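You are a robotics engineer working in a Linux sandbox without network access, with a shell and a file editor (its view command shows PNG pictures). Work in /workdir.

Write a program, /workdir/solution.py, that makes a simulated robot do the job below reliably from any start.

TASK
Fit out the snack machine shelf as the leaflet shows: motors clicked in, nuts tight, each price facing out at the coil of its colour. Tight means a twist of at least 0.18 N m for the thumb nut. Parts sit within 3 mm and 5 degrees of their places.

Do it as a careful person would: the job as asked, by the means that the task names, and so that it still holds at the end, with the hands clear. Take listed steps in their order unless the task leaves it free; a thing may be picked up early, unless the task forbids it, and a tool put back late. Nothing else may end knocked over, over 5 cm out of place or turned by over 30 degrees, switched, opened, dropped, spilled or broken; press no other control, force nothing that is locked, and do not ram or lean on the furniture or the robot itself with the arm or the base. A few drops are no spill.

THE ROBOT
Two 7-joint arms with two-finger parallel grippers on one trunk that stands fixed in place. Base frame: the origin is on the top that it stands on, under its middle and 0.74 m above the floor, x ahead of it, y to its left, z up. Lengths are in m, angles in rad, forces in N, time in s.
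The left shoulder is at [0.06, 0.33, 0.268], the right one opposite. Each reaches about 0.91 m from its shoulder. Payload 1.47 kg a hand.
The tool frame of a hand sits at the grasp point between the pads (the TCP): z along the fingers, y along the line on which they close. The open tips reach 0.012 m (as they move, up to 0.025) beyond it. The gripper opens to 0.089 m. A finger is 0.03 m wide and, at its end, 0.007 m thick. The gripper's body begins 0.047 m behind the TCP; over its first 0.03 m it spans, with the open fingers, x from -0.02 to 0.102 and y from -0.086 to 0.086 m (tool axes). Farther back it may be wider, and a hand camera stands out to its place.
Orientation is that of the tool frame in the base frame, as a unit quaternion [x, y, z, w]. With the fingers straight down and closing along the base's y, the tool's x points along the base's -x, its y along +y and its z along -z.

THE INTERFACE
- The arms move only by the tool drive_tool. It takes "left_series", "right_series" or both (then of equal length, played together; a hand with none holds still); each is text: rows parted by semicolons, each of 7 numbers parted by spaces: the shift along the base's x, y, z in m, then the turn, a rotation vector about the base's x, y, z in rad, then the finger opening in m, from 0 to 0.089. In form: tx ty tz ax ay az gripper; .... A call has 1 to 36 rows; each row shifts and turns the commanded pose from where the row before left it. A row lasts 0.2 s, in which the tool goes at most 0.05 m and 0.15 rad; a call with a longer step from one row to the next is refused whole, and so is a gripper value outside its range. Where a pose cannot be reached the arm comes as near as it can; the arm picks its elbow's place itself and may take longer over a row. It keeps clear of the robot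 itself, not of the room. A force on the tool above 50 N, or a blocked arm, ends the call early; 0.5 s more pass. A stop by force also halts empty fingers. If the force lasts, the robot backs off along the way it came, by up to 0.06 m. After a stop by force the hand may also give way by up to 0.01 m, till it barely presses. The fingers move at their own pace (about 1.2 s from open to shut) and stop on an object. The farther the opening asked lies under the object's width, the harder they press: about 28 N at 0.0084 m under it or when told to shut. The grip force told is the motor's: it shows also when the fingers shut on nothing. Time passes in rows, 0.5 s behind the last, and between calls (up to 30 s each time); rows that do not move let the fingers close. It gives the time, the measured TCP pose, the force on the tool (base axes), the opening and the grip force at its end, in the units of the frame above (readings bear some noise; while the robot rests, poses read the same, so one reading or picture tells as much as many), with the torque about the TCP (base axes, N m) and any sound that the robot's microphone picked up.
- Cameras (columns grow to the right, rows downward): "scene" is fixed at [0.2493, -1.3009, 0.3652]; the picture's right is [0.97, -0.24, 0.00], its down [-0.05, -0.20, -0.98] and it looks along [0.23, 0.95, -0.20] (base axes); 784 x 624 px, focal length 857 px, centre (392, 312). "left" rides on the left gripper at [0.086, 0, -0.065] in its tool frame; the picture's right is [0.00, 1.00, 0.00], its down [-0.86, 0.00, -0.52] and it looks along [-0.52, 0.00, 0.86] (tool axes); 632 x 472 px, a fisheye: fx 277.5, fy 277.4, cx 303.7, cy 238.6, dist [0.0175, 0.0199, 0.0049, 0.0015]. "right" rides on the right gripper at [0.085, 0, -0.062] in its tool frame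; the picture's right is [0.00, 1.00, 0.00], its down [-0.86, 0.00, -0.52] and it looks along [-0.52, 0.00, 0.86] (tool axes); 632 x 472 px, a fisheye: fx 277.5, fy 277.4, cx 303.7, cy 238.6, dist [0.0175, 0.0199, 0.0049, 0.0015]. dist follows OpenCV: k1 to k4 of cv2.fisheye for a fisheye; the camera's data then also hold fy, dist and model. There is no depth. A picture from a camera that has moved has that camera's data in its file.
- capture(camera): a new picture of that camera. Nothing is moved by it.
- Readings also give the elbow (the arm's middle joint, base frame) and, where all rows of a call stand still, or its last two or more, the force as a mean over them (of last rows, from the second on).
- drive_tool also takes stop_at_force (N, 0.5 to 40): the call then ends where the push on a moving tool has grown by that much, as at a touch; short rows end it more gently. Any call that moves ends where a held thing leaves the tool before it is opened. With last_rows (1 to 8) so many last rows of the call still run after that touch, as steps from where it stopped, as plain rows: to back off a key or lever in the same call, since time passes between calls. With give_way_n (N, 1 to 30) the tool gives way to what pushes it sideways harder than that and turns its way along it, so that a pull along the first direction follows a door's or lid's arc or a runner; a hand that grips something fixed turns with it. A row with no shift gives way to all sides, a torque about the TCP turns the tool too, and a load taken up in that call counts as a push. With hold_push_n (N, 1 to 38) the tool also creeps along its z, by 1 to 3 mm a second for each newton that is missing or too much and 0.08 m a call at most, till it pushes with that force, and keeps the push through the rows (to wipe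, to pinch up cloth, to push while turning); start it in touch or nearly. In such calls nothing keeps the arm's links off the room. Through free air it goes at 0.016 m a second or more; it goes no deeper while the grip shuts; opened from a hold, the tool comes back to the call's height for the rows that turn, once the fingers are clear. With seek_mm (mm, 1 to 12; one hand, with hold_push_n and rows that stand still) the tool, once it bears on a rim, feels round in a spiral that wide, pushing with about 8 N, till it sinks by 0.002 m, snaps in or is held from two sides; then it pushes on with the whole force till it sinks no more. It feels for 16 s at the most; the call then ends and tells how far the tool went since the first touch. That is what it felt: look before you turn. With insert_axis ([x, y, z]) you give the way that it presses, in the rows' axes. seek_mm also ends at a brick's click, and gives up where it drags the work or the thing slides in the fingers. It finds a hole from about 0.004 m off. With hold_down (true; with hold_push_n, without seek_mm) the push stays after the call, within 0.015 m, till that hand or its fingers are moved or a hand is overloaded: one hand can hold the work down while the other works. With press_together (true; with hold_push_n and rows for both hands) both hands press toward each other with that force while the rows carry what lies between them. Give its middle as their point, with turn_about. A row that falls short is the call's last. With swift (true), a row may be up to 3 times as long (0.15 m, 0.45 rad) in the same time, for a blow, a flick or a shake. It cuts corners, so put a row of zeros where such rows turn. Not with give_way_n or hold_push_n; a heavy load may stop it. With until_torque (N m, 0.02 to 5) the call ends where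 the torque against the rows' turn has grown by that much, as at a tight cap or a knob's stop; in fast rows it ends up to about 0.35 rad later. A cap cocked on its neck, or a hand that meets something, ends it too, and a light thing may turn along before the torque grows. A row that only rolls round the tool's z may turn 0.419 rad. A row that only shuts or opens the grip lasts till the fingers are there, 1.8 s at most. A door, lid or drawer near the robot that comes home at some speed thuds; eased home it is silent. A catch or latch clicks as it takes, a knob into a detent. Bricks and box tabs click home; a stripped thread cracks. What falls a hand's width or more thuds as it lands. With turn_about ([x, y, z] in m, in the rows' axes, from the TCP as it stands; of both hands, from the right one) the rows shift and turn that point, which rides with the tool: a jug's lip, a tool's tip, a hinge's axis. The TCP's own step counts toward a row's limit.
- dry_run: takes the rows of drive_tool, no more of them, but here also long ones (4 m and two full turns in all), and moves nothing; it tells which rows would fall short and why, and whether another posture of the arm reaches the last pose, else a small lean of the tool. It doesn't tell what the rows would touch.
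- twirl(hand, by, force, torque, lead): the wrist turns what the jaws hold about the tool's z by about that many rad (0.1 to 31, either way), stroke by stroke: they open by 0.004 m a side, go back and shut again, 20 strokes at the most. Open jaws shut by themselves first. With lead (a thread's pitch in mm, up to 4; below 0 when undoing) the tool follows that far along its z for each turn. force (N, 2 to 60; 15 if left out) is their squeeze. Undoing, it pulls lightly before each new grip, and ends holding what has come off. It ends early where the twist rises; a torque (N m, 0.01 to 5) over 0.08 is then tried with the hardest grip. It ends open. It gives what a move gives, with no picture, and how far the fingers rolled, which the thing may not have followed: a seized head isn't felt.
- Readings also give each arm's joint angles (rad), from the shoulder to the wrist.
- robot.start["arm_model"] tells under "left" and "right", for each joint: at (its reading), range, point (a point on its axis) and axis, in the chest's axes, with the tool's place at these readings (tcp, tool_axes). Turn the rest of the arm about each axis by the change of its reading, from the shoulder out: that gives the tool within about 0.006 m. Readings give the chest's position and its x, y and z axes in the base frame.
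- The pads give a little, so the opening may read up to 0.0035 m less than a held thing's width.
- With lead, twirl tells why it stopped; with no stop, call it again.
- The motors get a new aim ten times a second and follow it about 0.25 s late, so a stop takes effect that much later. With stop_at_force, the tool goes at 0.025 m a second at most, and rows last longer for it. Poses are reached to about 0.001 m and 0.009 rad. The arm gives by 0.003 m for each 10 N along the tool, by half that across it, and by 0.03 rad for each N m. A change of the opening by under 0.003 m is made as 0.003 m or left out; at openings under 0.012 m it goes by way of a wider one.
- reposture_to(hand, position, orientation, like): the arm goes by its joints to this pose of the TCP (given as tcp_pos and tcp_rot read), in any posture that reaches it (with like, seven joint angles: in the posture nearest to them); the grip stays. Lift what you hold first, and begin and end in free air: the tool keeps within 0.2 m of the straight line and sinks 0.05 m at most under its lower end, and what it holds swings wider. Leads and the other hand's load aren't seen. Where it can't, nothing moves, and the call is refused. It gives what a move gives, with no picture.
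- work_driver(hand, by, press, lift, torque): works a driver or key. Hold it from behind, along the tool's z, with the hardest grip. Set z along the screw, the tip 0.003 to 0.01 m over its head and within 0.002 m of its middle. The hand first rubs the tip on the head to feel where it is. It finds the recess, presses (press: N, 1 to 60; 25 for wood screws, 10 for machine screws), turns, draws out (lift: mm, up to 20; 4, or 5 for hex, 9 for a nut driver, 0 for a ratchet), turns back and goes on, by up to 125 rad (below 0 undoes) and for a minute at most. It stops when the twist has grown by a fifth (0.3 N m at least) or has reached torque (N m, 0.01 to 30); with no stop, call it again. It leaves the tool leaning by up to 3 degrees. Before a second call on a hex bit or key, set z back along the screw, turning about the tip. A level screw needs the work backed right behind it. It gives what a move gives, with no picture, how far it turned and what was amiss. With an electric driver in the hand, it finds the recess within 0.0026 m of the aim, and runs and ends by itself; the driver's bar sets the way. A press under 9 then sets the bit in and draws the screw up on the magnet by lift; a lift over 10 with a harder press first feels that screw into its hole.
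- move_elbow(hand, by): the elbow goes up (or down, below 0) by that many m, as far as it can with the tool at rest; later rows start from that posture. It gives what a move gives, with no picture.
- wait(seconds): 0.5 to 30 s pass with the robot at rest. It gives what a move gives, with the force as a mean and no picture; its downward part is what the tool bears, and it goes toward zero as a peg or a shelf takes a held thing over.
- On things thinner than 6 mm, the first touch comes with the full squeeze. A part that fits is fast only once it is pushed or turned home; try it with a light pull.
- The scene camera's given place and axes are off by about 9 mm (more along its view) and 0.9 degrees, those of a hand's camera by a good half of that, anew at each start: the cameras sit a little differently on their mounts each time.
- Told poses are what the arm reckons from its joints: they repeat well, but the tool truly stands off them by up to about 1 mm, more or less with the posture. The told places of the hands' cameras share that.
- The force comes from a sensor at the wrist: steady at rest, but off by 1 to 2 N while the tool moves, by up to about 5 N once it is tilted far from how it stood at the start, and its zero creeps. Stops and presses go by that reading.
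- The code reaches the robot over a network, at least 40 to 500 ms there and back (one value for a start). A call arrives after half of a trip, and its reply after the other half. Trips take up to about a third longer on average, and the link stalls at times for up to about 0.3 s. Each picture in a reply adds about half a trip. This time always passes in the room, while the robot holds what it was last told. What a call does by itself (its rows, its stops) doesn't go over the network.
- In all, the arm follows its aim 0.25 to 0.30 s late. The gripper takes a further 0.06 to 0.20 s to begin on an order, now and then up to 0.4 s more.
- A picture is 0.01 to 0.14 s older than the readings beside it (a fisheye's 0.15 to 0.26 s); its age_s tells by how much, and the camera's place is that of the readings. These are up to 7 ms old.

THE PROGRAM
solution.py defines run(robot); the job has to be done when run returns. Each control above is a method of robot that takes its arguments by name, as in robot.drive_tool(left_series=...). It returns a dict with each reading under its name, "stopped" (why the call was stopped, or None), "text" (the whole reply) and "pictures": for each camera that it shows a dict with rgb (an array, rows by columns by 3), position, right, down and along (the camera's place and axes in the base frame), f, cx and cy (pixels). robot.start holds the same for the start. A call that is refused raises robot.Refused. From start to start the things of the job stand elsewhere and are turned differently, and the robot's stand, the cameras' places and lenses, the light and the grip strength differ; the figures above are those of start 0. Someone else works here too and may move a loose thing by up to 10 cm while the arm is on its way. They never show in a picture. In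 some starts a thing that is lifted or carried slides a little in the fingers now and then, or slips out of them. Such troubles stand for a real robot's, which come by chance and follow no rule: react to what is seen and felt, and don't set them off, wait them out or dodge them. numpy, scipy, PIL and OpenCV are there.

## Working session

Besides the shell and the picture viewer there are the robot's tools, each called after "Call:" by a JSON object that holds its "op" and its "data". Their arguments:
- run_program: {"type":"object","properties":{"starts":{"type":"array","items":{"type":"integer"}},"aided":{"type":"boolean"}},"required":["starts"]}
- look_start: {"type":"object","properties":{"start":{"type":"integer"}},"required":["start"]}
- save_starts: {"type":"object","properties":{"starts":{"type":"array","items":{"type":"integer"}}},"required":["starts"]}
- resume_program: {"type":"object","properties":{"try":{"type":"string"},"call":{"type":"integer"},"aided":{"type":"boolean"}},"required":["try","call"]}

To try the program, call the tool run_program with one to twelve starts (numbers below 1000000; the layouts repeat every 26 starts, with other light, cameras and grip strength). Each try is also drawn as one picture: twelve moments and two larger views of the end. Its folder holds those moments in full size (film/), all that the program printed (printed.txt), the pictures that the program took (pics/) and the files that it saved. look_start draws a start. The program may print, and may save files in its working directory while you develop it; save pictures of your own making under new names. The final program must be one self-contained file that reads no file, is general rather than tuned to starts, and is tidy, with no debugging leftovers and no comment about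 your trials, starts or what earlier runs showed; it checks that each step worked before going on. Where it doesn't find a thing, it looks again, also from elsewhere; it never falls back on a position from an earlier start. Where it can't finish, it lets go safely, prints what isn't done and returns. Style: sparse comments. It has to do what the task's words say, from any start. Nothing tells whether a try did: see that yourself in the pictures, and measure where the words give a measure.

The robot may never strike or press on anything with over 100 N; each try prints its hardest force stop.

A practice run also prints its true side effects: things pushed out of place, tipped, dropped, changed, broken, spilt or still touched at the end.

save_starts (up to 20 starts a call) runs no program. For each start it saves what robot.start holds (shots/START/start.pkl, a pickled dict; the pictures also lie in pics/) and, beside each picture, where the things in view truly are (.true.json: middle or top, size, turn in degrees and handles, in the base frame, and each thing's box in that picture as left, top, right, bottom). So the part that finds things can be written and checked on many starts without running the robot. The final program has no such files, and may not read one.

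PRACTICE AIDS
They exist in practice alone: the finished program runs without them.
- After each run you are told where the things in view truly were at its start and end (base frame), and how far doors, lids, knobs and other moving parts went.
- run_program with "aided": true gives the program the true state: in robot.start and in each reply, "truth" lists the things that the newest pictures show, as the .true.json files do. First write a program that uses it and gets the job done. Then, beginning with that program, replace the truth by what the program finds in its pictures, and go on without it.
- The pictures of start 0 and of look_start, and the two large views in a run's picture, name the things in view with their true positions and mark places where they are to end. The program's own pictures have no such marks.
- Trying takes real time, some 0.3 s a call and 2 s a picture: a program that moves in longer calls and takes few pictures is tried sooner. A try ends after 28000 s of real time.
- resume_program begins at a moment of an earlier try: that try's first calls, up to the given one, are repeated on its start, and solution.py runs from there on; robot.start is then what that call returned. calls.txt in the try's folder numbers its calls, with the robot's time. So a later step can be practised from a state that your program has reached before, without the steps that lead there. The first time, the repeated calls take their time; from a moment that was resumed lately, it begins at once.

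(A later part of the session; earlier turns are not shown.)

```bash
cd /workdir; cat src/e_arm.py src/f_view.py
```

```text
# ---------------------------------------------------------------- arms

class Snag(Exception):
    """A step did not go as planned."""


class Refusal(Snag):
    """The robot would not do it, and nothing moved."""


BALL = np.array([unit(v) for v in itertools.product((-1, 0, 1), repeat=3) if any(v)])
LINK_RADII = np.array([0.065, 0.065, 0.068, 0.06, 0.056, 0.056, 0.06, 0.058, 0.05])
BERTH = 0.175, 0.21  # the least and the safe distance of a wrist from the other arm's column and upper arm
RISES = np.array([0, 0.012, 0.024, 0.036, 0.05, 0.07, 0.09, 0.12, 0.16, 0.2, 0.25, 0.3])


def corners_of(boxes):
    return np.concatenate([boxes[:, [0, 1, 2], pick] for pick in itertools.product((0, 1), repeat=3)])


def boxes_gap(boxes, points, most=0.03):
    """The least distance from any of the boxes to any of the points, which are given as three rows."""
    boxes = boxes.astype(np.float32)
    for axis in range(3):
        points = points[:, (points[axis] > boxes[:, axis, 0].min() - most) & (points[axis] < boxes[:, axis, 1].max() + most)]
    squares = sum(np.maximum(np.maximum(boxes[:, axis, :1] - points[axis], points[axis] - boxes[:, axis, 1:]), 0) ** 2
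                  for axis in range(3))
    return float(squares.min(initial=most ** 2)) ** 0.5


def between(start, end, reach, swing=0.13):
    """Poses along a straight move, at most reach and swing apart."""
    step, roll = end[:3, 3] - start[:3, 3], untwist(end @ inv(start))[3:]
    count = int(max(1, np.ceil(norm(step) / reach), np.ceil(norm(roll) / swing)))
    return [frame(Rotation.from_rotvec(roll * s).as_matrix() @ start[:3, :3], start[:3, 3] + step * s)
            for s in np.arange(1, count + 1) / count]


def alike(q0, q1):
    """Whether the arm gets from one posture to the other by itself, with no swing of its elbow or flip of its wrist."""
    return abs(q0[2] - q1[2]) < 0.5 and abs(q0[4] - q1[4]) < 1.2 and min(q0[5], q1[5]) > 0.25


def shortest(joints, places, firsts, lasts, clear, tries):
    """The cheapest chain of postures whose legs prove clear. The first ones may begin it and the next end it, at a cost."""
    a, b, count = len(firsts), len(firsts) + len(lasts), len(joints)
    costs = np.zeros((count + 2, count + 2))
    costs[:count, :count] = 0.1 + norm(places[:, None] - places) + 0.1 * norm(joints[:, None] - joints)
    costs[:, :a] = costs[a:b] = 0
    costs[count, :a], costs[a:b, count + 1] = np.add(firsts, 0.1), np.add(lasts, 0.1)
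    proven = set()
    for _ in range(tries):
        before, chain = dijkstra(costs, indices=count, return_predecessors=True)[1], [count + 1]
        while chain[0] >= 0 and chain[0] != count:
            chain.insert(0, before[chain[0]])
        if chain[0] < 0:
            break
        for leg in zip(chain[1:-2], chain[2:-1]):
            if leg not in proven and not clear(*joints[list(leg)]):
                costs[leg] = 0
                break
            proven.add(leg)
        else:
            return list(joints[chain[1:-1]])
    return None


class Surroundings:
    """What an arm has to keep clear of: points on things, the table top and the walls."""

    def __init__(self, points, column, floor, walls, posts):
        self.points, self.floor, self.walls = np.vstack([points, column]).T.astype(np.float32, 'C'), floor, walls
        self.tree, self.posts = cKDTree(points), posts

    def berth(self, centres):
        wrist = np.concatenate([centres[:, 6:], 2 * centres[:, 8:] - centres[:, 7:8]], 1)
        return norm(wrist[:, :, None] - self.posts).min((1, 2))

    def room_gap(self, points):
        return (self.walls[:, 2] - points[:, :2] @ self.walls[:, :2].T).min(initial=1.0)

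    def gap(self, T, boxes, hull, most):
        hull, back = carry(T, hull), inv(T).astype(np.float32)
        gap = min(hull[:, 2].min() - self.floor, self.room_gap(hull))
        return gap if gap < 0 else min(gap, boxes_gap(boxes, back[:3, :3] @ self.points + back[:3, 3:], most))

    def hand_gap(self, T, opening, most=0.03):
        boxes = hand_boxes(opening)
        return self.gap(T, boxes, corners_of(boxes), most)

    def load_gap(self, T, kind, most=0.03):
        return self.gap(T, kind.bounds[None], kind.hull, most)

    def links_gap(self, centres):
        gaps = np.minimum(self.tree.query(centres, distance_upper_bound=0.2)[0], centres[..., 2] - self.floor)
        walls = (self.walls[:, 2] - centres[..., :2] @ self.walls[:, :2].T).min(-1, initial=1.0)
        return (np.minimum(gaps, walls) - LINK_RADII).min(-1)


class Arm:
    def __init__(self, robot, state, name):
        self.robot, self.state, self.name = robot, state, name
        self.chain = Chain(state['arm_model'][name], frame(np.array(state['chest axes']).T, state['chest position']))
        self.aim, self.jaw, self.load = self.pose, min(self.read('opening'), 0.089), None
        self.column, self.camera, self.sounds = Thing(COLUMN, shift(*self.chain.shoulder[:2])), None, ''

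    def read(self, key):
        return np.array(self.state[f'{self.name}_{key}'], float)

    @property
    def pose(self):
        return frame(Rotation.from_quat(self.read('tcp_rot')).as_matrix(), self.read('tcp_pos'))

    @property
    def joints(self):
        return self.read('joint angles')

    @property
    def hand(self):
        return Thing(hand_kind(int(round(self.read('opening') / MM))), self.pose)

    def posts(self, q=None):
        """Points along the column and, given a posture, the upper arm."""
        column = np.linspace(self.chain.shoulder * (1, 1, 0), self.chain.shoulder, 8)
        return column if q is None else np.vstack([column, np.linspace(column[-1], self.chain.forward(q)[1][0, 3], 8)])

    def links(self, q):
        T, points, _ = self.chain.forward(q)
        shoulder, elbow, wrist, flange = points[:, 0], points[:, 3], points[:, 5], T[:, :3, 3] - 0.165 * T[:, :3, 2]
        return np.stack([shoulder + (points[:, 2] - shoulder) * s for s in (0.45, 0.8)]
                        + [elbow + (wrist - elbow) * s for s in (0, 0.25, 0.5, 0.75, 1)]
                        + [flange - 0.075 * T[:, :3, 2], flange], 1)

    def cloud(self, q=None):
        q = self.joints if q is None else q
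        balls = self.links(q)[0][:, None] + LINK_RADII[:, None, None] * BALL
        boxes = hand_boxes(self.read('opening'))
        hand = boxes.mean(2)[:, None] + np.ptp(boxes, axis=2)[:, None] / 2 * np.sign(BALL)
        return np.vstack([balls.reshape(-1, 3), carry(self.chain.forward(q)[0][0], hand.reshape(-1, 3))])

    def postures(self, goals, around=None):
        """The handiest joint angles for each tool pose and their cost, which is infinite out of reach."""
        goals = np.array(goals).reshape(-1, 4, 4)
        best, costs = np.zeros((len(goals), 7)), np.full(len(goals), np.inf)
        for swing, wrist in ((0, 0), (0, 1.3), (0, -1.3), (0.5, 0), (-0.5, 0), (0.85, 0.7), (-0.85, -0.7)):
            pending = np.flatnonzero(costs > 0.5 + 2 * abs(swing))
            if len(pending):
                q, found = self.chain.settle(goals[pending], self.chain.seeds(goals[pending], swing, wrist), 18)
                q[:, [0, 4, 6]] = wrap(q[:, [0, 4, 6]])
                if around:
                    found &= around.links_gap(self.links(q)) > 0.012
                cost = np.where(found, self.strain(q), np.inf)
                better = cost < costs[pending]
                best[pending[better]], costs[pending[better]] = q[better], cost[better]
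        return best, costs

    def nearby(self, goal, q):
        """The joint angles for a tool pose in the same posture as q, if there are any."""
        q, found = self.chain.settle(goal[None], q[None])
        return q[0] if found[0] and self.strain(q)[0] < np.inf else None

    def strain(self, q):
        room = self.chain.room(q)
        tight = np.maximum(1 - room / (0.3, 0.3, 0.3, 0.2, 0.5, 0.3, 0.55), 0)
        cost = (4 * (tight ** 2).sum(1) + 2 * np.abs(q[:, 2]) + 2 * q[:, 2] ** 2 + 0.3 * q[:, 4] ** 2
                + 2 * np.exp(-(q[:, 5] / 0.25) ** 2) + 3 * np.maximum(1 - q[:, 3], 0))
        return np.where((room > (0.04, 0.04, 0.04, 0.02, 0.04, 0.04, 0.04)).all(1), cost, np.inf)

    def path(self, q0, q1):
        """Closely spaced joint angles from one posture to another, and the tool's poses there."""
        places = self.chain.forward(np.linspace(q0, q1, 5))[0][:, :3, 3]
        joints = np.linspace(q0, q1, int(max(norm(np.diff(places, axis=0)).sum() / 0.011, np.abs(q1 - q0).max() / 0.07)) + 2)
        return joints, self.chain.forward(joints)[0]

    def vias(self, q0, q1, level):
        """Postures scattered about the way between two others."""
        random, count = np.random.default_rng(0), 150
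        shares = np.clip(random.uniform((0, -0.7, -0.7), (1, 1.7, 1.7), (count, 3)), 0, 1)
        seeds, scatter = q0 + (q1 - q0) * shares[:, (0, 1, 1, 1, 1, 1, 2)], random.uniform(0.2, 1, count)
        seeds[:, 6] += scatter * random.normal(0, 0.6, count)
        poses = self.chain.forward(seeds)[0]
        outward = poses[:, :2, 3] - self.chain.shoulder[:2]
        radius = np.abs(norm(outward) + scatter * random.normal(-0.04, 0.08, count) - 0.17) + 0.17
        poses[:, :2, 3] = self.chain.shoulder[:2] + unit(outward) * radius[:, None]
        poses[:, 2, 3] = level + 0.3 * random.uniform(0.3, 1, count) ** 2
        joints, found = self.chain.settle(poses, seeds, 12)
        return joints[found & (self.chain.room(joints).min(1) > 0.1)]

    def route(self, around, start, q0, goal, q1, opening, load=None):
        """Postures along a short clear way, the first above the start and the last above the goal.

        The load is a kind and its pose in the hand."""
        ends = np.array([start[:3, 3], goal[:3, 3]])
        margin = 0.016 + 0.05 * load[0].shape.radius if load and alike(q0, q1) else 0.022
        elbow_room = min(0.005, around.links_gap(self.links(q0))[0] - 0.003)
        berth = min(BERTH[1], around.berth(self.links([q0, q1])).min() - 0.006)

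        def roomy(joints):
            centres = self.links(joints)
            return (around.links_gap(centres) > elbow_room) & (around.berth(centres) > berth)

        def free(T):
            need = min(margin, 0.002 + 0.5 * norm(ends - T[:3, 3]).min())
            return (around.hand_gap(T, opening, 1.01 * need) > need
                    and (not load or around.load_gap(T @ load[1], load[0], 1.01 * need) > need))

        def clear(a, b):
            joints, poses = self.path(a, b)
            return all(free(poses[i]) for i in np.argsort((np.arange(len(poses)) * 0.382 + 0.5) % 1)) and roomy(joints).all()

        def above(T, q):
            joints, found = self.chain.settle(np.array([moved(T, rise * Z) for rise in RISES]), np.tile(q, (len(RISES), 1)))
            found &= (self.chain.room(joints).min(1) > 0.01) & roomy(joints)
            return [(q, rise) for q, rise, reached in zip(joints, RISES, np.cumprod(found)) if reached and free(moved(T, rise * Z))]

        firsts, lasts = above(start, q0), above(goal, q1)
        for wide in (False, True) if firsts and lasts else ():
            if wide:
                firsts, lasts, margin = firsts[::3], lasts[::3], min(margin, 0.016)
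            nodes = [q for q, _ in firsts + lasts]
            if wide:
                vias = self.vias(q0, q1, ends[:, 2].min())
                vias = vias[roomy(vias)]
                nodes += [q for q, T in zip(vias, self.chain.forward(vias)[0]) if free(T)]
            found = shortest(np.array(nodes), self.chain.forward(nodes)[0][:, :3, 3],
                             [rise for _, rise in firsts], [rise for _, rise in lasts], clear, 500 if wide else 70)
            if found:
                return found
        return None

    def call(self, control, **arguments):
        try:
            self.state.update({'heard': None, **getattr(self.robot, control)(**arguments)})
        except self.robot.Refused as refusal:
            raise Refusal(refusal) from None
        self.sounds += self.state['heard'] or ''
        return self.state['stopped']

    def drive(self, poses, jaw=None, **options):
        """Plays tool poses as rows and tells why the call stopped, if it did."""
        self.jaw = self.jaw if jaw is None else jaw
        stopped = None
        for first in range(0, len(poses), 36):
            rows = []
            for T in poses[first:first + 36]:
                rows.append([*(T[:3, 3] - self.aim[:3, 3]), *untwist(T @ inv(self.aim))[3:], self.jaw])
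                self.aim = T
            series = '; '.join(' '.join(f'{v:.5f}' for v in row) for row in rows)
            stopped = self.call('drive_tool', **{self.name + '_series': series}, **options)
            if stopped:
                break
        self.catch_up(stopped or 'hold_push_n' in options)
        return stopped

    def catch_up(self, fully):
        lag = untwist(inv(self.aim) @ self.pose)
        if fully:
            self.aim = self.pose
        elif norm(self.read('wrist_force')) < 5:
            self.aim = self.aim @ twist(lag * (1 if norm(lag[:3]) > 0.0035 or norm(lag[3:]) > 0.035 else 0.15))

    def follow(self, poses, jaw=None):
        for _ in range(2):
            stopped = self.drive(poses, jaw)
            miss = untwist(inv(poses[-1]) @ self.pose)
            if stopped:
                raise Snag(stopped)
            if norm(miss[:3]) < 0.004 and norm(miss[3:]) < 0.04:
                return
            if norm(miss[:3]) > 0.012:
                break
            poses = between(self.aim, poses[-1], 0.005)
        raise Snag('the arm fell short')

    def glide(self, goal, reach=0.03, jaw=None):
        self.follow(between(self.aim, goal, reach), jaw)

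    def feel(self, goals, force, reach=0.004):
        """Moves through the goals until it touches something, and tells whether it did."""
        stopped = self.drive([T for a, b in zip([self.aim, *goals], goals) for T in between(a, b, reach)], stop_at_force=force)
        if stopped and 'force' not in stopped:
            raise Snag(stopped)
        return bool(stopped)

    def close_in(self, goal, way, last, force, beyond=0.0):
        """Feels its way to the goal, making up for its lag before the last stretch; tells how far short it stopped."""
        if not self.feel([moved(goal, -way * max(last + 0.006, 0.7 * (goal - self.aim)[:3, 3] @ way)), moved(goal, -way * (last + 0.004))], force):
            aim = goal @ inv(self.pose) @ self.aim
            self.feel([moved(aim, -way * last), moved(aim, way * beyond)], force, 0.002)
        return (goal - self.pose)[:3, 3] @ way

    def set_jaw(self, opening):
        self.drive([self.aim], opening)

    def way(self, around, goal, q, opening):
        return self.route(around, self.aim, self.joints, goal, q, opening, self.load and (self.load.kind, self.load.pose))

    def travel(self, around, goal, q, jaw=None):
        knots = None if q is None else self.way(around, goal, q, max(jaw or 0, self.read('opening')))
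        if knots is None:
            raise Snag('no clear way')
< truncated lines 304-305 >
...nd alike(self.joints, q), between(self.aim, tops[0], 0.025)
        for a, b, top in zip(knots, knots[1:], tops[1:]):
            if not by_rows and np.abs(b - a).max() > 0.35:
                if rows and norm(rows[-1][:3, 3] - self.aim[:3, 3]) > 0.003:
                    self.follow(rows)
                rows = []
                if self.reposture(top, b):
                    continue
            poses = self.path(a, b)[1]
            rows.append(poses[0])
            for T, ahead in zip(poses[1:], poses[2:]):
                step = untwist(inv(rows[-1]) @ ahead)
                if norm(step[:3]) > 0.036 or norm(step[3:]) > 0.14:
                    rows += between(rows[-1], T, 0.045, 0.145)
            rows += between(rows[-1], top, 0.045, 0.145)
        self.follow(rows + [tops[-1]] + between(tops[-1], goal, 0.025), jaw)

    def reposture(self, goal, q):
        try:
            stopped = self.call('reposture_to', hand=self.name, position=goal[:3, 3].tolist(), like=q.tolist(),
                                orientation=Rotation.from_matrix(goal[:3, :3]).as_quat().tolist())
        except Refusal:
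            return False
        self.aim = goal
        self.catch_up(stopped)
        if stopped:
            raise Snag(stopped)
        return True


# ---------------------------------------------------------------- cameras

MOUNT = frame(Rotation.from_matrix([[0, -0.856, -0.517], [1, 0, 0], [0, -0.517, 0.856]]).as_matrix(), (0.08635, 0, -0.0652))


class Camera:
    """A fisheye on a hand. Its place on the mount is corrected from its own pictures."""

    def __init__(self, picture):
        self.focal = np.array([picture['f'], picture['fy']], np.float32)
        self.centre = np.array([picture['cx'], picture['cy']], np.float32)
        self.bend = np.array(picture['dist'], np.float32)
        self.size = np.array(picture['rgb'].shape[1::-1])
        self.error, self.doubt, self.masks, self.wood = np.zeros(6), 0.012, {}, None
        grid = (np.dstack(np.meshgrid(*(np.arange(0.5, n, 2) for n in self.size))) - self.centre) / self.focal
        self.grid_shape, grid = grid.shape[:2], grid.reshape(-1, 2)
        angles = np.linspace(0, 1.6, 400)
        angle = np.interp(norm(grid), self.spread(angles), angles)
        self.rays = np.c_[unit(grid) * np.sin(angle)[:, None], np.cos(angle)].astype(np.float32)
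        self.rim = norm(grid) > 1.1

    @property
    def mount(self):
        return MOUNT @ twist(self.error)

    def spread(self, angle):
        s, k = angle * angle, self.bend
        return angle * (1 + s * (k[0] + s * (k[1] + s * (k[2] + s * k[3]))))

    def project(self, P):
        r = np.maximum(np.hypot(P[..., 0], P[..., 1]), 1e-9)
        return P[..., :2] * (self.spread(np.minimum(np.arctan2(r, P[..., 2]), 1.7)) / r)[..., None] * self.focal + self.centre

    def cells(self, pixels):
        """The half-size grid cell of each pixel; those outside fall on the rim."""
        column, row = (pixels[..., 0] * 0.5).astype(np.int32), (pixels[..., 1] * 0.5).astype(np.int32)
        rows, columns = self.grid_shape
        return np.where((column > 1) & (column < columns - 2) & (row > 1) & (row < rows - 2), row * columns + column, 0)

    def cast(self, solids, T, grown=0.0):
        """Depth and colour, over the half-size grid, of solids that stand at T in the camera's frame."""
        depth, colour = np.full(len(self.rays), np.inf, np.float32), np.zeros(len(self.rays), np.uint8)
        grid = np.arange(len(self.rays)).reshape(self.grid_shape)
        for s in solids:
            pixels = self.project(carry(T, s.outline)) / 2
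            pad = 2 + grown * 1800
            low, high = np.maximum(pixels.min(0) - pad, 0).astype(int), np.maximum(pixels.max(0) + pad, 0).astype(int)
            cells = grid[low[1]:high[1], low[0]:high[0]].ravel()
            normals = s.planes[:, :3] @ T[:3, :3].T
            slope = normals.astype(np.float32) @ self.rays[cells].T
            slope[np.abs(slope) < 1e-9] = 1e-9
            cut = (normals @ T[:3, 3] - s.planes[:, 3] + grown).astype(np.float32)[:, None] / slope
            enter, leave = np.where(slope < 0, cut, 0).max(0), np.where(slope > 0, cut, np.inf).min(0)
            hit = (enter < leave) & (enter < depth[cells])
            depth[cells[hit]], colour[cells[hit]] = enter[hit], s.colour
        cells = np.flatnonzero(depth < np.inf).astype(np.int32)
        return cells, depth[cells], colour[cells]

    def hand(self, opening):
        key = round(opening / MM), self.doubt
        if key not in self.masks:
            boxes = hand_boxes(opening) / MM
            boxes[8, 0, 1] = 27
            self.masks[key] = self.cast([box(*b, BLACK) for b in boxes[:9]], inv(self.mount), self.doubt)[:2]
        return self.masks[key]


class View:
    def __init__(self, camera, picture, arm, other_hand):
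        self.camera, self.arm, self.opening, self.other_hand = camera, arm, float(arm.read('opening')), other_hand
        told = frame(Rotation.from_matrix(np.c_[picture['right'], picture['down'], picture['along']]).as_matrix(),
                     picture['position']) @ inv(MOUNT)
        self.told = arm.pose @ twist(untwist(inv(arm.pose) @ told) * (0.3, 0.3, 0.3, 0.7, 0.7, 0.7))
        self.error, self.layers, self.tints, self.edges = np.zeros(6), {}, None, None
        self.image = cv2.GaussianBlur(picture['rgb'], (0, 0), 0.6)

    @property
    def tool(self):
        return self.told @ twist(self.error)

    @property
    def pose(self):
        return self.tool @ self.camera.mount

    def origin(self, holder):
        """The base frame, or the tool frame of a holding arm, in the camera's frame."""
        if holder is self.arm:
            return inv(self.camera.mount)
        return inv(self.pose) if holder is None else inv(self.pose) @ holder.pose

    def seen(self, thing):
        return self.origin(thing.arm) @ thing.pose

    @staticmethod
    def weight(kind, T):
        """Keeps a near view from drowning the others."""
        return norm(T[..., :3, :3] @ kind.mark + T[..., :3, 3]) / 0.3

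    def scenery(self, things, hand=True):
        """Depth and colour of what is known to be in the picture, the hands included."""
        camera = self.camera
        depth, colour = np.full(len(camera.rays), 9.0, np.float32), np.full(len(camera.rays), WOOD, np.uint8)
        for thing in [*things, self.other_hand]:
            T = self.seen(thing)
            if thing not in self.layers or np.abs(self.layers[thing][0] - T).max() > 0.0015:
                self.layers[thing] = T, camera.cast(thing.kind.shape.solids, T)
            cells, depths, colours = self.layers[thing][1]
            front = depths < depth[cells]
            depth[cells[front]], colour[cells[front]] = depths[front], colours[front]
        if hand:
            cells, depths = camera.hand(self.opening)
            front = depths < depth[cells]
            depth[cells[front]], colour[cells[front]] = depths[front], UNSEEN
        depth[camera.rim], colour[camera.rim] = 0, UNSEEN
        return depth, colour

    def edges_near(self, pixels, along, reach):
        """The offset across each edge to the best step in the picture, and how clear that step is."""
        across = np.c_[-along[:, 1], along[:, 0]]
        steps = np.arange(-reach - 1, reach + 1.01, 0.5)
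        profile = 0
        for slide in (-1.2, 0, 1.2):
            grid = ((pixels + slide * along)[:, None] + steps[:, None] * across[:, None]).astype(np.float32)
            profile = profile + cv2.remap(self.image, grid, None, cv2.INTER_CUBIC).astype(np.float32) / 3
        slope, steps = norm(profile[:, 2:] - profile[:, :-2]), steps[1:-1]
        peak = (slope[:, 1:-1] >= slope[:, 2:]) & (slope[:, 1:-1] > slope[:, :-2])
        merit = np.where(peak, np.sqrt(slope[:, 1:-1]) * np.exp(-0.5 * (steps[1:-1] / (0.8 * reach)) ** 2), 0)
        best, rows = merit.argmax(1) + 1, np.arange(len(pixels))
        a, b, c = slope[rows, best - 1], slope[rows, best], slope[rows, best + 1]
        clear = np.clip((b - 4) / 14, 0, 1) * peak.any(1)
        return across, np.where(clear > 0, steps[best] + 0.25 * (a - c) / np.minimum(a - 2 * b + c, -1e-6), 0), clear


# ---------------------------------------------------------------- fitting shapes to edges

LYING = np.array([0.02, 0.02, 1e-5, 1e-4, 1e-4, 0.3])
FREE = np.array([0.02, 0.02, 0.02, 0.3, 0.3, 0.3])
WOBBLE = np.array([2e-4, 2e-4, 2e-4, 7e-4, 7e-4, 7e-4])
MOUNTING = np.array([0.01, 0.01, 0.015, 0.015, 0.015, 0.015])


def outline(view, shape, T, depth):
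    """Visible edge points of a shape at T in the camera's frame: points, tangents and which lie on its outline."""
    eye = inv(T)[:3, 3]
    facing = (np.einsum('nkd,nd->nk', shape.sides, unit(eye - shape.points)) > 0.02).sum(1)
    pick = np.where(shape.sharp, facing > 0, facing == 1)
    points, tangents, outer = shape.points[pick], shape.tangents[pick], facing[pick] == 1
    if len(shape.wire):
        runs = shape.wire_runs
        aside = np.cross(runs, unit(eye - shape.wire))
        pick = norm(aside) > 0.5
        points = np.vstack([points] + [shape.wire[pick] + s * shape.wire_radius * unit(aside[pick]) for s in (1, -1)])
        tangents, outer = np.vstack([tangents, runs[pick], runs[pick]]), np.r_[outer, np.ones(2 * pick.sum(), bool)]
    P = carry(T, points)
    pick = np.flatnonzero(norm(P) < depth[view.camera.cells(view.camera.project(P))] + 0.004)
    pick = pick[~shape.hides(eye, points[pick])]
    return points[pick], tangents[pick], outer[pick]


class Sighting:
    """A thing's edges in one view, as far as they lie before the depth of everything else."""

    def __init__(self, thing, view, depth):
        self.thing, self.view = thing, view
        self.depth = cv2.erode(depth.reshape(view.camera.grid_shape), np.ones((3, 3), np.uint8)).ravel()
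        self.chosen, self.slack = None, 0.02 if thing.kind is SHELF else 0.004

    def measure(self, reach):
        T, camera = self.view.seen(self.thing), self.view.camera
        if self.chosen is None or np.abs(self.chosen[0] - T)[:3].max() > self.slack:
            self.chosen = T, outline(self.view, self.thing.kind.shape, T, self.depth)
        self.points, tangents, self.outer = self.chosen[1]
        if not len(self.points):
            return False
        self.P = carry(T, self.points)
        pixels = camera.project(self.P)
        run = (camera.project(self.P + 1e-4 * tangents @ T[:3, :3].T) - pixels) / 1e-4
        across, self.offset, self.clear = self.view.edges_near(pixels, unit(run), reach)
        self.length = norm(run) * self.thing.kind.shape.step
        self.pull = np.stack([((camera.project(self.P + 1e-5 * e) - pixels) * across).sum(1) / 1e-5 for e in (X, Y, Z)], 1)
        return True

    def support(self):
        """Edge length in pixels that the picture bears out, and the length there is."""
        if not self.measure(1.5):
            return 0.0, 0.0
        length = self.length * np.where(self.outer, 1.0, 0.4)
        return (length * np.minimum(2 * self.clear, 1) * np.exp(-(self.offset / 0.9) ** 2)).sum(), length.sum()


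def sight(thing, view, things):
    return Sighting(thing, view, view.scenery([t for t in things if t is not thing])[0])


def fit(sightings, freedom, reaches, views=(), cameras=()):
    """Moves the things in freedom, each within its spread, and the given views and cameras until the edges meet."""
    keys = [*freedom, *views, *cameras]
    blocks = {key: slice(6 * i, 6 * i + 6) for i, key in enumerate(keys)}
    prior = np.concatenate([*freedom.values()] + [WOBBLE] * len(views) + [MOUNTING] * len(cameras)) ** -2.0
    state = np.concatenate([np.zeros(6 * len(freedom))] + [gear.error for gear in keys[len(freedom):]])
    for reach in reaches:
        terms = []
        for s in sightings:
            if not s.measure(reach):
                continue
            view, thing, parts = s.view, s.thing, {}
            if thing in freedom:
                pull = s.pull @ (view.seen(thing) @ inv(thing.pose))[:3, :3]
                parts[thing] = np.c_[pull, np.cross(carry(thing.pose, s.points) - thing.middle, pull)]
            if view in views and thing.arm is not view.arm:
                pull = s.pull @ view.camera.mount[:3, :3].T
                parts[view] = -np.c_[pull, np.cross(carry(view.camera.mount, s.P), pull)]
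            if view.camera in cameras:
                parts[view.camera] = -np.c_[s.pull, np.cross(s.P, s.pull)]
            if parts:
                terms.append((np.r_[tuple(blocks[k] for k in parts)], np.hstack(list(parts.values())),
                              s.offset, s.clear * np.minimum(s.length / 3, 1)))
        step = np.zeros(len(state))
        for k in range(5):
            normal, target = np.diag(prior), -prior * state
            for columns, J, offset, weight in terms:
                weighted = J.T * weight / (1 + ((offset - J @ step[columns]) / max(0.5, 0.7 * reach * 0.7 ** k)) ** 2) ** 2
                normal[np.ix_(columns, columns)] += weighted @ J
                target[columns] += weighted @ offset
            step = np.linalg.solve(normal, target)
        state += step
        for t in freedom:
            t.pose = shift(*t.middle) @ twist(step[blocks[t]]) @ shift(*-t.middle) @ t.pose
        for gear in keys[len(freedom):]:
            gear.error = state[blocks[gear]].copy()


def finger_sighting(view):
    fingers = Thing(Kind('fingers', BLACK, finger_shape(view.opening)), np.eye(4))
    fingers.arm = view.arm
    sighting = Sighting(fingers, view, view.scenery([], hand=False)[0])
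    points, tangents, outer = outline(view, fingers.kind.shape, inv(MOUNT), sighting.depth)
    keep = outer & (points[:, 2] > tip(view.opening) - 0.026)
    sighting.chosen, sighting.slack = (np.eye(4), (points[keep], tangents[keep], outer[keep])), np.inf
    return sighting


def centre_on_fingers(camera, views):
    """Finds the camera's shift on its mount from the dark outline of the fingers."""
    span = np.arange(-10, 11) * 0.002
    shifts = np.array(list(itertools.product(span, span, 1.5 * span)), np.float32)
    merit = np.zeros(len(shifts))
    for view in views:
        sighting = finger_sighting(view)
        points, tangents, _ = sighting.chosen[1]
        outward = unit(np.cross(tangents, MOUNT[:3, 3] - points)) * 0.8 * MM
        outward[sighting.thing.kind.shape.hides(MOUNT[:3, 3], 2 * (points + outward / 4) - MOUNT[:3, 3])] *= -1
        light = cv2.GaussianBlur(np.log(view.image.mean(2, dtype=np.float32) + 12), (0, 0), 1.2)
        for part in np.array_split(np.arange(len(shifts)), 8):
            outside, inside = (cv2.remap(light, camera.project(carry(inv(MOUNT), points + s * outward).astype(np.float32)
                                                               - shifts[part, None]), None, cv2.INTER_LINEAR) for s in (1, -1))
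            merit[part] += np.clip(outside - inside, -0.3, 0.8).sum(1)
    camera.error, camera.doubt = np.r_[shifts[merit.argmax()], 0, 0, 0], 0.003
```

```bash
cd /workdir; cat src/i_plan.py src/k_job.py
```

```text
# ---------------------------------------------------------------- choosing how to move a part

class Hold:
    """An arm on a part in one pose: the grasp, the joint angles, the opening that clears it and what all that costs."""

    def __init__(self, arm, grasp, pose, q, cost):
        self.arm, self.grasp, self.pose, self.q, self.cost = arm, grasp, pose, q, cost
        self.gape = self.back = self.lift = self.pick = self.reached = None

    @property
    def tool(self):
        return self.pose @ self.grasp.pose

    @property
    def poised(self):
        return self.tool @ shift(0, 0, -self.back)

    @property
    def hover(self):
        return moved(self.tool, self.lift * Z)


def holds(arm, pairs, around):
    """Those pairs of a grasp and a part's pose that the arm reaches from above, the handiest first."""
    pairs = [(grasp, pose, cost) for grasp, pose, cost in pairs if (pose[2, :3] @ grasp.pose[:3, 2]) < -0.35]
    if not pairs:
        return []
    tools = np.array([pose @ grasp.pose for grasp, pose, _ in pairs])
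    joints, strains = arm.postures(tools, around)
    found = [Hold(arm, grasp, pose, q, cost + strain + 3 * (1 + T[2, 2]))
             for (grasp, pose, cost), T, q, strain in zip(pairs, tools, joints, strains) if strain < np.inf]
    return sorted(found, key=lambda hold: hold.cost)


def workable(hold, kind, around):
    """Whether the hand has room there and on its way in and out; sets the opening and adds what a tight fit costs."""
    arm, T, grasp = hold.arm, hold.tool, hold.grasp
    berth = around.berth(arm.links(hold.q))[0]
    if around.hand_gap(T, grasp.width, 0.001) < 0.0003 or berth < BERTH[0]:
        return False
    hold.cost += 12 * np.exp((BERTH[0] - berth) / 0.02)
    own = carry(inv(grasp.pose), kind.shape.cloud).T
    ways = [T, moved(T, 0.015 * Z)] + [T @ shift(0, 0, -back) for back in (0.012, 0.03, 0.055)]
    room, hold.gape = max((round(min(boxes_gap(hand_boxes(gape), own, 0.008), *(around.hand_gap(W, gape, 0.008) for W in ways)), 5),
                           gape) for gape in grasp.gapes)
    if room < 0.0007:
        return False
    backs = np.array([0.085, 0.065, 0.045])
    tools = np.array([T @ shift(0, 0, -back) for back in backs])
    joints, found = arm.chain.settle(tools, np.tile(hold.q, (3, 1)))
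    found &= (arm.strain(joints) < np.inf) & np.array([around.hand_gap(W, 0.05, 0.007) > 0.006 for W in tools])
    hold.back, hold.cost = backs[found.argmax()], hold.cost + 6 * np.exp(-room / 0.002) + found.argmax()
    return found.any()


def first_workable(options, kind, arounds, count, tries=120):
    found = (hold for hold in options[:tries] if workable(hold, kind, arounds[hold.arm]))
    return sorted(itertools.islice(found, count), key=lambda hold: hold.cost)


class Planner:
    """Plans for one part, with everything else where it is now."""

    def __init__(self, table, thing):
        self.table, self.thing, self.kind = table, thing, thing.kind
        self.arounds = {arm: table.around(arm, thing, idle_arm=False) for arm in table.arms.values()}

    def picks(self, pose, grasps, count):
        return [hold for arm, around in self.arounds.items() for hold in first_workable(
            holds(arm, [(g, pose, g.cost + self.thing.failures.get((arm, g), 0)) for g in grasps], around), self.kind, self.arounds, count)]

    def puts(self, choices):
        """Holds for putting down, from pairs of a pick and a target with its extra cost."""
        found = []
        for arm, around in self.arounds.items():
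            pairs = [(pick.grasp, target, pick.cost + extra) for pick, target, extra in choices if pick.arm is arm]
            found += holds(arm, pairs, around)
        picks = {(pick.arm, pick.grasp): pick for pick, _, _ in choices}
        for put in found:
            put.pick = picks[put.arm, put.grasp]
            put.cost += 0.25 * np.abs(put.q - put.pick.q).max() + 3 * norm(put.tool[:3, 3] - put.pick.tool[:3, 3])
        return sorted(found, key=lambda hold: hold.cost)

    def portable(self, put):
        """Whether there is a way from the pick to a clear place just above the put; sets how high that is."""
        arm, around, pick = put.arm, self.arounds[put.arm], put.pick
        put.lift = next((lift for lift in np.arange(0.012, 0.12, 0.004)
                         if around.load_gap(moved(put.pose, lift * Z), self.kind) > 0.006), 0.12) + 0.012
        q = arm.nearby(put.hover, put.q)
        return q is not None and bool(arm.route(around, pick.tool, pick.q, put.hover, q, pick.grasp.width,
                                                (self.kind, inv(pick.grasp.pose)))) and self.reachable(pick)

    def reachable(self, pick):
        if pick.pose is self.thing.pose and pick.reached is None:
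            q = pick.arm.nearby(pick.poised, pick.q)
            around = self.table.around(pick.arm, idle_arm=False)
            pick.reached = q is not None and bool(pick.arm.way(around, pick.poised, q, 0.089))
        return pick.reached is not False

    def in_place(self):
        """A hold on a part that is to stay where it is."""
        picks = sorted(self.picks(self.thing.pose, [g for g in self.kind.grasps if g.firm], 6), key=lambda hold: hold.cost)
        pick = next(filter(self.reachable, picks), None)
        if pick:
            pick.pick, pick.lift = pick, 0.0
        return pick

    def direct(self, pose, seat, count=4):
        """The best way to take the part from a pose straight to its seat, if there is one."""
        picks = self.picks(pose, [g for g in self.kind.grasps if g.firm], 4 * count)
        puts = self.puts([(pick, seat @ twin, 0) for pick in picks for twin in self.kind.twins])
        return next(filter(self.portable, first_workable(puts, self.kind, self.arounds, 2 * count)), None)

    def finishers(self, seat):
        """What it costs each arm at the least to put the part in its seat."""
        costs = {}
        for arm, around in self.arounds.items():
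            pairs = [(g, seat @ twin, g.cost + self.thing.failures.get((arm, g), 0))
                     for g in self.kind.grasps if g.firm for twin in self.kind.twins[:2]]
            costs[arm] = min((put.cost for put in first_workable(holds(arm, pairs, around), self.kind, self.arounds, 3)), default=30)
        return costs

    def spots(self, near, seat, count):
        """Free places on the table, each as the level pose of the part's middle, and how awkward they are."""
        random, table = np.random.default_rng(int(10 * sum(self.thing.failures.values()))), self.table
        points = np.c_[near[:2] + random.normal(size=(4000, 2)) * random.choice((0.06, 0.15, 0.35), (4000, 1)), np.zeros(4000)]
        clutter = np.vstack([t.cloud for t in table.known(self.thing)])
        room = cKDTree(clutter[clutter[:, 2] < 0.15, :2]).query(points[:, :2])[0] - self.kind.shape.radius
        reach, costs = {arm: norm(points[:, :2] - arm.chain.shoulder[:2]) for arm in self.arounds}, self.finishers(seat)
        odd = np.min([((reach[arm] - 0.48) / 0.17) ** 4 + np.exp((0.25 - reach[table.other(arm)]) / 0.02) + cost
                      for arm, cost in costs.items()], axis=0) - min(costs.values())
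        free = np.flatnonzero((room > 0.012) & (odd < 5) & within(table.sides, points, self.kind.shape.radius + 0.05))[:count]
        return [(planar(*points[i, :2], random.uniform(0, 2 * np.pi)), 3 * np.exp(-room[i] / 0.025) + odd[i]) for i in free]

    def useful(self, pose, seat):
        """The grasps that take the part from a pose to its seat, or else to a rest that is tilted less."""
        better = [rest for rest in self.kind.rests if tilt(rest, seat) < tilt(pose, seat) - 0.2]
        return [g for g in self.kind.grasps if self.clears_table(g, pose)
                and (g.firm or any(self.clears_table(g, rest) for rest in better))]

    def rest(self, pose, seat, worst):
        """The best way to put the part on the table, less than worst off its seated tilt, to take it on from there."""
        rests = [moved(rest, carry(rest, self.kind.shape.middle) * (-1, -1, 0)) for rest in self.kind.rests if tilt(rest, seat) < worst]
        grasps = [g for g in self.kind.grasps if any(self.clears_table(g, rest) for rest in rests)]
        picks = self.picks(pose, grasps, 12)
        ways = [(pick, rest, 8 * tilt(rest, seat)) for pick in picks for rest in rests if self.clears_table(pick.grasp, rest)]
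        ways = sorted(ways, key=lambda way: way[0].cost + way[2] + 3 * (1 + way[1][2, :3] @ way[0].grasp.pose[:3, 2]))[:10]
        spots = self.spots(pose[:3, 3], seat, 1800 // len(ways)) if ways else []
        puts = self.puts([(pick, spot @ rest, odd + off) for pick, rest, off in ways for spot, odd in spots])
        best, checked = None, 0
        for put in puts[:300]:
            if checked > 25 or best and put.cost > best.cost - 3:
                break
            if workable(put, self.kind, self.arounds[put.arm]):
                checked += 1
                onward = self.direct(put.pose, seat, 1) if tilt(put.pose, seat) < 0.1 else min(
                    self.picks(put.pose, self.useful(put.pose, seat), 1), key=lambda hold: hold.cost, default=None)
                if onward and (not best or put.cost + onward.cost < best.cost) and self.portable(put):
                    best, put.cost = put, put.cost + onward.cost
        return best

    @staticmethod
    def clears_table(grasp, rest):
        T = rest @ grasp.pose
        return T[2, 2] < -0.35 and all(carry(T, corners_of(hand_boxes(opening)))[:, 2].min() > 0.0003
                                       for opening in (grasp.width, grasp.gapes[-1]))

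    def next_move(self, seat):
        """A hold to put the part with, its pick beside it, and whether that puts it in its seat."""
        pose = self.thing.pose
        direct, off = self.direct(pose, seat), tilt(pose, seat)
        if direct and direct.cost < 14:
            return direct, True
        rest = self.rest(pose, seat, max(off - 0.2, 0.1))
        if direct and (not rest or direct.cost < rest.cost + 3):
            return direct, True
        return rest or self.rest(pose, seat, off + 0.2) or self.rest(pose, seat, np.inf), False


# ---------------------------------------------------------------- the job

STEPS = [(kind, shift(*np.array(place) * MM)) for kind, place in (
    *((DIVIDER, (x, -19.3, FLOOR)) for x in (-36, 36)),
    *((MOTOR, (x, 105.7, FLOOR)) for x in LANES.values()),
    *((COILS[colour], (x, 64, 6)) for colour, x in LANES.items()),
    (COVER, (0, STUD_Y, POST_TOP)),
    *((NUT, (x, STUD_Y, 67)) for x in (-36, 36)),
    *((TAGS[colour], (x, POCKET_Y, 9.5)) for colour, x in LANES.items()))]


class Job:
    def __init__(self, robot):
        self.table, self.errand = Table(robot), None

    def pending(self):
        return [(kind, seat) for kind, seat in STEPS
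                if not any(t.checked and np.array_equal(t.seat, seat) for t in self.table.parts)]

    def find_lost(self):
        if self.table.shelf.lost:
            self.table.follow_shelf()
        for thing in self.table.parts:
            if thing.lost:
                self.table.locate(thing, thing.middle)

    def plan(self, kind, seat):
        """The next errand toward a seat, and whether it ends there."""
        seated = self.table.shelf.pose @ seat
        loose = [t for t in self.table.parts if t.kind is kind and t.seat is None]
        for thing in sorted(loose, key=lambda t: tilt(t.pose, seated) + norm(t.middle - seated[:3, 3]) + 0.1 * sum(t.failures.values())):
            planner, (off, angle) = Planner(self.table, thing), misfit(kind, thing.pose, seated)
            stays = angle < 0.2 and (kind is NUT and off < 0.0078 or kind is MOTOR and off < 0.004 and sum(thing.failures.values()) < 4)
            put, final = (planner.in_place(), True) if stays else planner.next_move(seated)
            if put:
                return Errand(self.table, thing, put), final
            thing.failures[None] = thing.failures.get(None, 0) + 0.1
        raise Snag('no way to take it')

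    def attempt(self, kind, seat):
        table = self.table
        self.recover()
        self.find_lost()
        for thing in [t for t in table.parts if t.kind is kind and not t.checked]:
            off, angle = misfit(kind, thing.pose, table.shelf.pose @ seat)
            if thing.seat is not None or kind not in (MOTOR, NUT) and off < 0.002 and angle < 0.05:
                thing.seat, thing.pose = seat, table.shelf.pose @ seat
                return table.verify(thing)
        self.errand, final = self.plan(kind, seat)
        self.errand.size_up()
        self.errand.take()
        if final:
            self.errand.fit(seat)
        else:
            self.errand.bring()
            self.errand.set_down()

    def recover(self):
        if self.errand and self.errand.arm.load:
            self.errand.give_up()

    def prepare(self):
        self.table.survey()
        self.table.find_shelf()
        self.table.take_stock()

    def work(self):
        tries = {}
        while self.pending():
            kind, seat = self.pending()[0]
            tries[id(seat)] = tries.get(id(seat), 0) + 1
            if tries[id(seat)] > 14:
                raise Snag(f'the {kind.name} cannot be fitted')
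            try:
                self.attempt(kind, seat)
            except Snag as snag:
                print(f'{kind.name}: {snag}')

    def stand_clear(self):
        for _ in range(5):
            try:
                self.recover()
                for arm in self.table.arms.values():
                    if arm.aim[2, 3] < 0.17:
                        arm.glide(moved(arm.aim, (0.2 - arm.aim[2, 3]) * Z))
                return
            except Snag as snag:
                print(f'Standing clear: {snag}')


def run(robot):
    job = Job(robot)
    try:
        job.prepare()
        job.work()
    except Snag as snag:
        print(f'Stopped: {snag}')
    job.stand_clear()
    left = [kind.name for kind, _ in job.pending()]
    print('Not done: ' + ', '.join(left) if left else 'All parts are fitted.')
```

```bash
cd /workdir; cat src/j_act.py
```

```text
# ---------------------------------------------------------------- handling a part

PUSH = {DIVIDER: 8, MOTOR: 5, COVER: 8, NUT: 3, **{kind: 4 for kind in COILS.values()}, **{kind: 12 for kind in TAGS.values()}}


class Errand:
    """One arm takes a part and puts it down again, on the table or in its seat."""

    def __init__(self, table, thing, put):
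        self.table, self.thing, self.kind, self.arm, self.put, self.pick = table, thing, thing.kind, put.arm, put, put.pick
        self.anchored, self.returns = put is put.pick, 0
        self.slack = 0.004 if thing.kind is MOTOR else 0.0023

    def blame(self, penalty):
        key = self.arm, self.pick.grasp
        self.thing.failures[key] = self.thing.failures.get(key, 0) + penalty

    def size_up(self):
        """Goes to the part and checks that it and its neighbours are still where they were."""
        table, thing, arm, pick = self.table, self.thing, self.arm, self.pick
        self.blame(1.5)
        table.make_way(arm, [pick.q, self.put.q])
        arm.travel(table.around(arm), pick.poised, arm.nearby(pick.poised, pick.q), max(pick.gape, 0.05))
        self.blame(-1.5)
        view = table.snap(arm)
        if not table.refit(thing, view):
            table.lose(thing, view)
        table.audit(view, thing)
        if any(t.lost for t in table.parts) or apart(self.kind, thing.pose, pick.pose) > 0.006:
            raise Snag('something has moved')
        pick.pose = thing.pose

    def holding(self):
        width = self.pick.grasp.width
        return max(0.5 * width, width - 0.004) < self.arm.read('opening') < width + 0.003

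    def take(self):
        table, thing, arm, pick = self.table, self.thing, self.arm, self.pick
        arm.set_jaw(pick.gape)
        short = arm.close_in(pick.tool, pick.tool[:3, 2], 0.02, 5)
        thing.haunts, arm.sounds = [thing.pose, self.put.pose], ''
        if short < 0.0025:
            arm.set_jaw(0.0)
        if short >= 0.0025 or not self.holding():
            self.blame(2)
            table.lose(thing)
            arm.set_jaw(max(pick.gape, min(arm.read('opening') + 0.006, 0.089)))
            arm.glide(pick.poised, 0.015)
            raise Snag('the grasp missed')
        off = untwist(inv(arm.pose) @ pick.tool) * (1, 0, 1, 0, 1, 0)
        thing.pose, thing.arm, thing.tilted, arm.load = twist(off) @ inv(pick.grasp.pose), arm, False, thing
        if not self.anchored and arm.feel([moved(arm.aim, 0.012 * Z)], 14):
            self.blame(4)
            self.anchored = True
            raise Snag('it is stuck')

    def bring(self):
        arm, put = self.arm, self.put
        arm.travel(self.table.around(arm), put.hover, arm.nearby(put.hover, put.q))

    def let_go(self, pose):
        thing, arm = self.thing, self.arm
        thing.pose, thing.arm, arm.load = pose, None, None
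        arm.set_jaw(max(self.put.gape, min(arm.read('opening'), 0.089)))
        arm.follow(between(arm.aim, arm.aim @ shift(0, 0, -0.015), 0.005)
                   + between(arm.aim @ shift(0, 0, -0.015), arm.aim @ shift(0, 0, -self.put.back), 0.02))
        arm.set_jaw(max(self.put.gape, 0.05))

    def lower(self, seat, push, thorough):
        """Lowers the part into a seat or, with none, onto its rest. Gives the tool's goal and how far short it caught."""
        table, arm, put = self.table, self.arm, self.put
        side = table.side_view(arm) if thorough else None
        view, target = table.snap(arm), put.pose
        if not self.holding():
            raise Snag('it has slipped out')
        table.gauge_load(view, side)
        if seat is not None:
            table.gauge_shelf(view)
            target = min((table.shelf.pose @ seat @ twin for twin in self.kind.twins), key=lambda T: norm(untwist(inv(T) @ put.pose)[3:]))
        goal = target @ inv(self.thing.pose) @ inv(twist(view.error))
        arm.glide(moved(goal, put.lift * Z), 0.015)
        short = arm.close_in(goal, -Z, min(self.kind.rise, put.lift - 0.012), push, 0.003)
        for _ in range(2):
            aside = (arm.pose - goal)[:3, 3] * (1, 1, 0)
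            if short > self.slack and 0.0006 < norm(aside) < 0.003:
                beside = moved(arm.aim, 0.0007 * unit(aside))
                arm.feel([beside, moved(beside, -(short + 0.003) * Z)], push, 0.002)
                short = (arm.pose - goal)[2, 3]
        return goal, short

    def back_up(self, goal):
        self.arm.glide(moved(self.arm.aim, ((goal - self.arm.aim)[2, 3] + self.put.lift) * Z), 0.01)

    def set_down(self):
        for attempt in range(3):
            goal, short = self.lower(None, 3, attempt > 0)
            if short < 0.003 or attempt == 2:
                break
            self.back_up(goal)
        self.thing.haunts.append(self.put.pose)
        if short >= 0.003:
            self.table.lose(self.thing)
        self.let_go(self.put.pose)

    def give_up(self):
        """Frees the hand: takes the part back to where it came from, unless it has fallen or has to stay."""
        table, thing, arm, pick = self.table, self.thing, self.arm, self.pick
        arm.call('wait', seconds=1.0)
        self.returns += 1
        if self.anchored or self.returns > 3:
            if not self.anchored:
                arm.feel([moved(arm.aim, -thing.cloud[:, 2].min() * Z)], 3)
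            table.lose(thing)
            self.let_go(thing.placed)
        elif arm.read('opening') < max(0.5 * pick.grasp.width, pick.grasp.width - 0.006):
            thing.pose, thing.arm, arm.load = thing.placed, None, None
            table.lose(thing)
            arm.drive([moved(arm.aim, 0.01 * Z), moved(arm.aim, 0.03 * Z)], pick.gape)
        else:
            self.put, pick.lift = pick, self.kind.rise + 0.02
            self.bring()
            self.set_down()

    def fit(self, seat):
        table, thing = self.table, self.thing
        if not self.anchored:
            self.bring()
            self.insert(moved(seat, 0.006 * Z) if self.kind is NUT else seat)
        elif self.kind is MOTOR and not self.click():
            self.blame(4)
            raise Snag('it does not click')
        if self.kind is NUT:
            self.tighten(table.shelf.pose @ seat)
        thing.seat, thing.checked = seat, self.kind is MOTOR or self.put is self.pick
        self.let_go(table.shelf.pose @ seat)
        if not thing.checked:
            table.verify(thing, None if self.kind in THIN else table.snap(self.arm))

    def insert(self, seat):
        arm, kind = self.arm, self.kind
        for attempt in range(5):
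            goal, short = self.lower(seat, PUSH[kind], attempt >= (1 if kind in (*THIN, NUT) else 2))
            if short > self.slack and attempt >= {MOTOR: 0, COVER: 1, NUT: 1}.get(kind, 2):
                arm.drive([arm.aim] * 5, hold_push_n=10, seek_mm=2 if kind in COILS.values() else 4, insert_axis=[0, 0, -1])
                short = (arm.pose - goal)[2, 3]
                if self.slack < short < 0.5 * kind.rise:
                    arm.feel([moved(arm.aim, -(short + 0.002) * Z)], PUSH[kind], 0.002)
                    short = (arm.pose - goal)[2, 3]
            if short <= self.slack and (kind is not MOTOR or self.click()):
                return
            self.back_up(goal)
        self.blame(4)
        raise Snag('it does not go in')

    def click(self):
        arm = self.arm
        for force in (20, 32, 40):
            if 'snap' not in arm.sounds:
                arm.feel([moved(arm.aim, -force * 0.0006 * Z)], force, 0.002)
                arm.glide(moved(arm.aim, max((arm.pose - arm.aim)[2, 3], 0) * Z), 0.004)
        self.anchored |= 'snap' in arm.sounds
        return 'snap' in arm.sounds

    def tighten(self, seated):
        """Turns the nut down a few strokes at a time, setting the hand back on the stud's axis in between."""
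        arm, self.anchored = self.arm, True
        self.thing.haunts = [moved(seated, rise * Z) for rise in (0, 0.003, 0.006)]
        home = np.r_[arm.pose[:2, 3], seated[2, 3] + 0.008 + tip(self.pick.grasp.width)]
        for _ in range(8):
            stopped = arm.call('twirl', hand=arm.name, by=9, force=20, torque=0.25, lead=1.0) or ''
            arm.catch_up(True)
            if 'torque asked' in stopped:
                return
            if not 0.028 < arm.read('opening') < 0.045:
                break
            arm.jaw = float(arm.read('opening'))
            arm.feel([hanging(home, heading(arm.pose))], 8, 0.002)
        raise Snag('the nut does not get tight')
```

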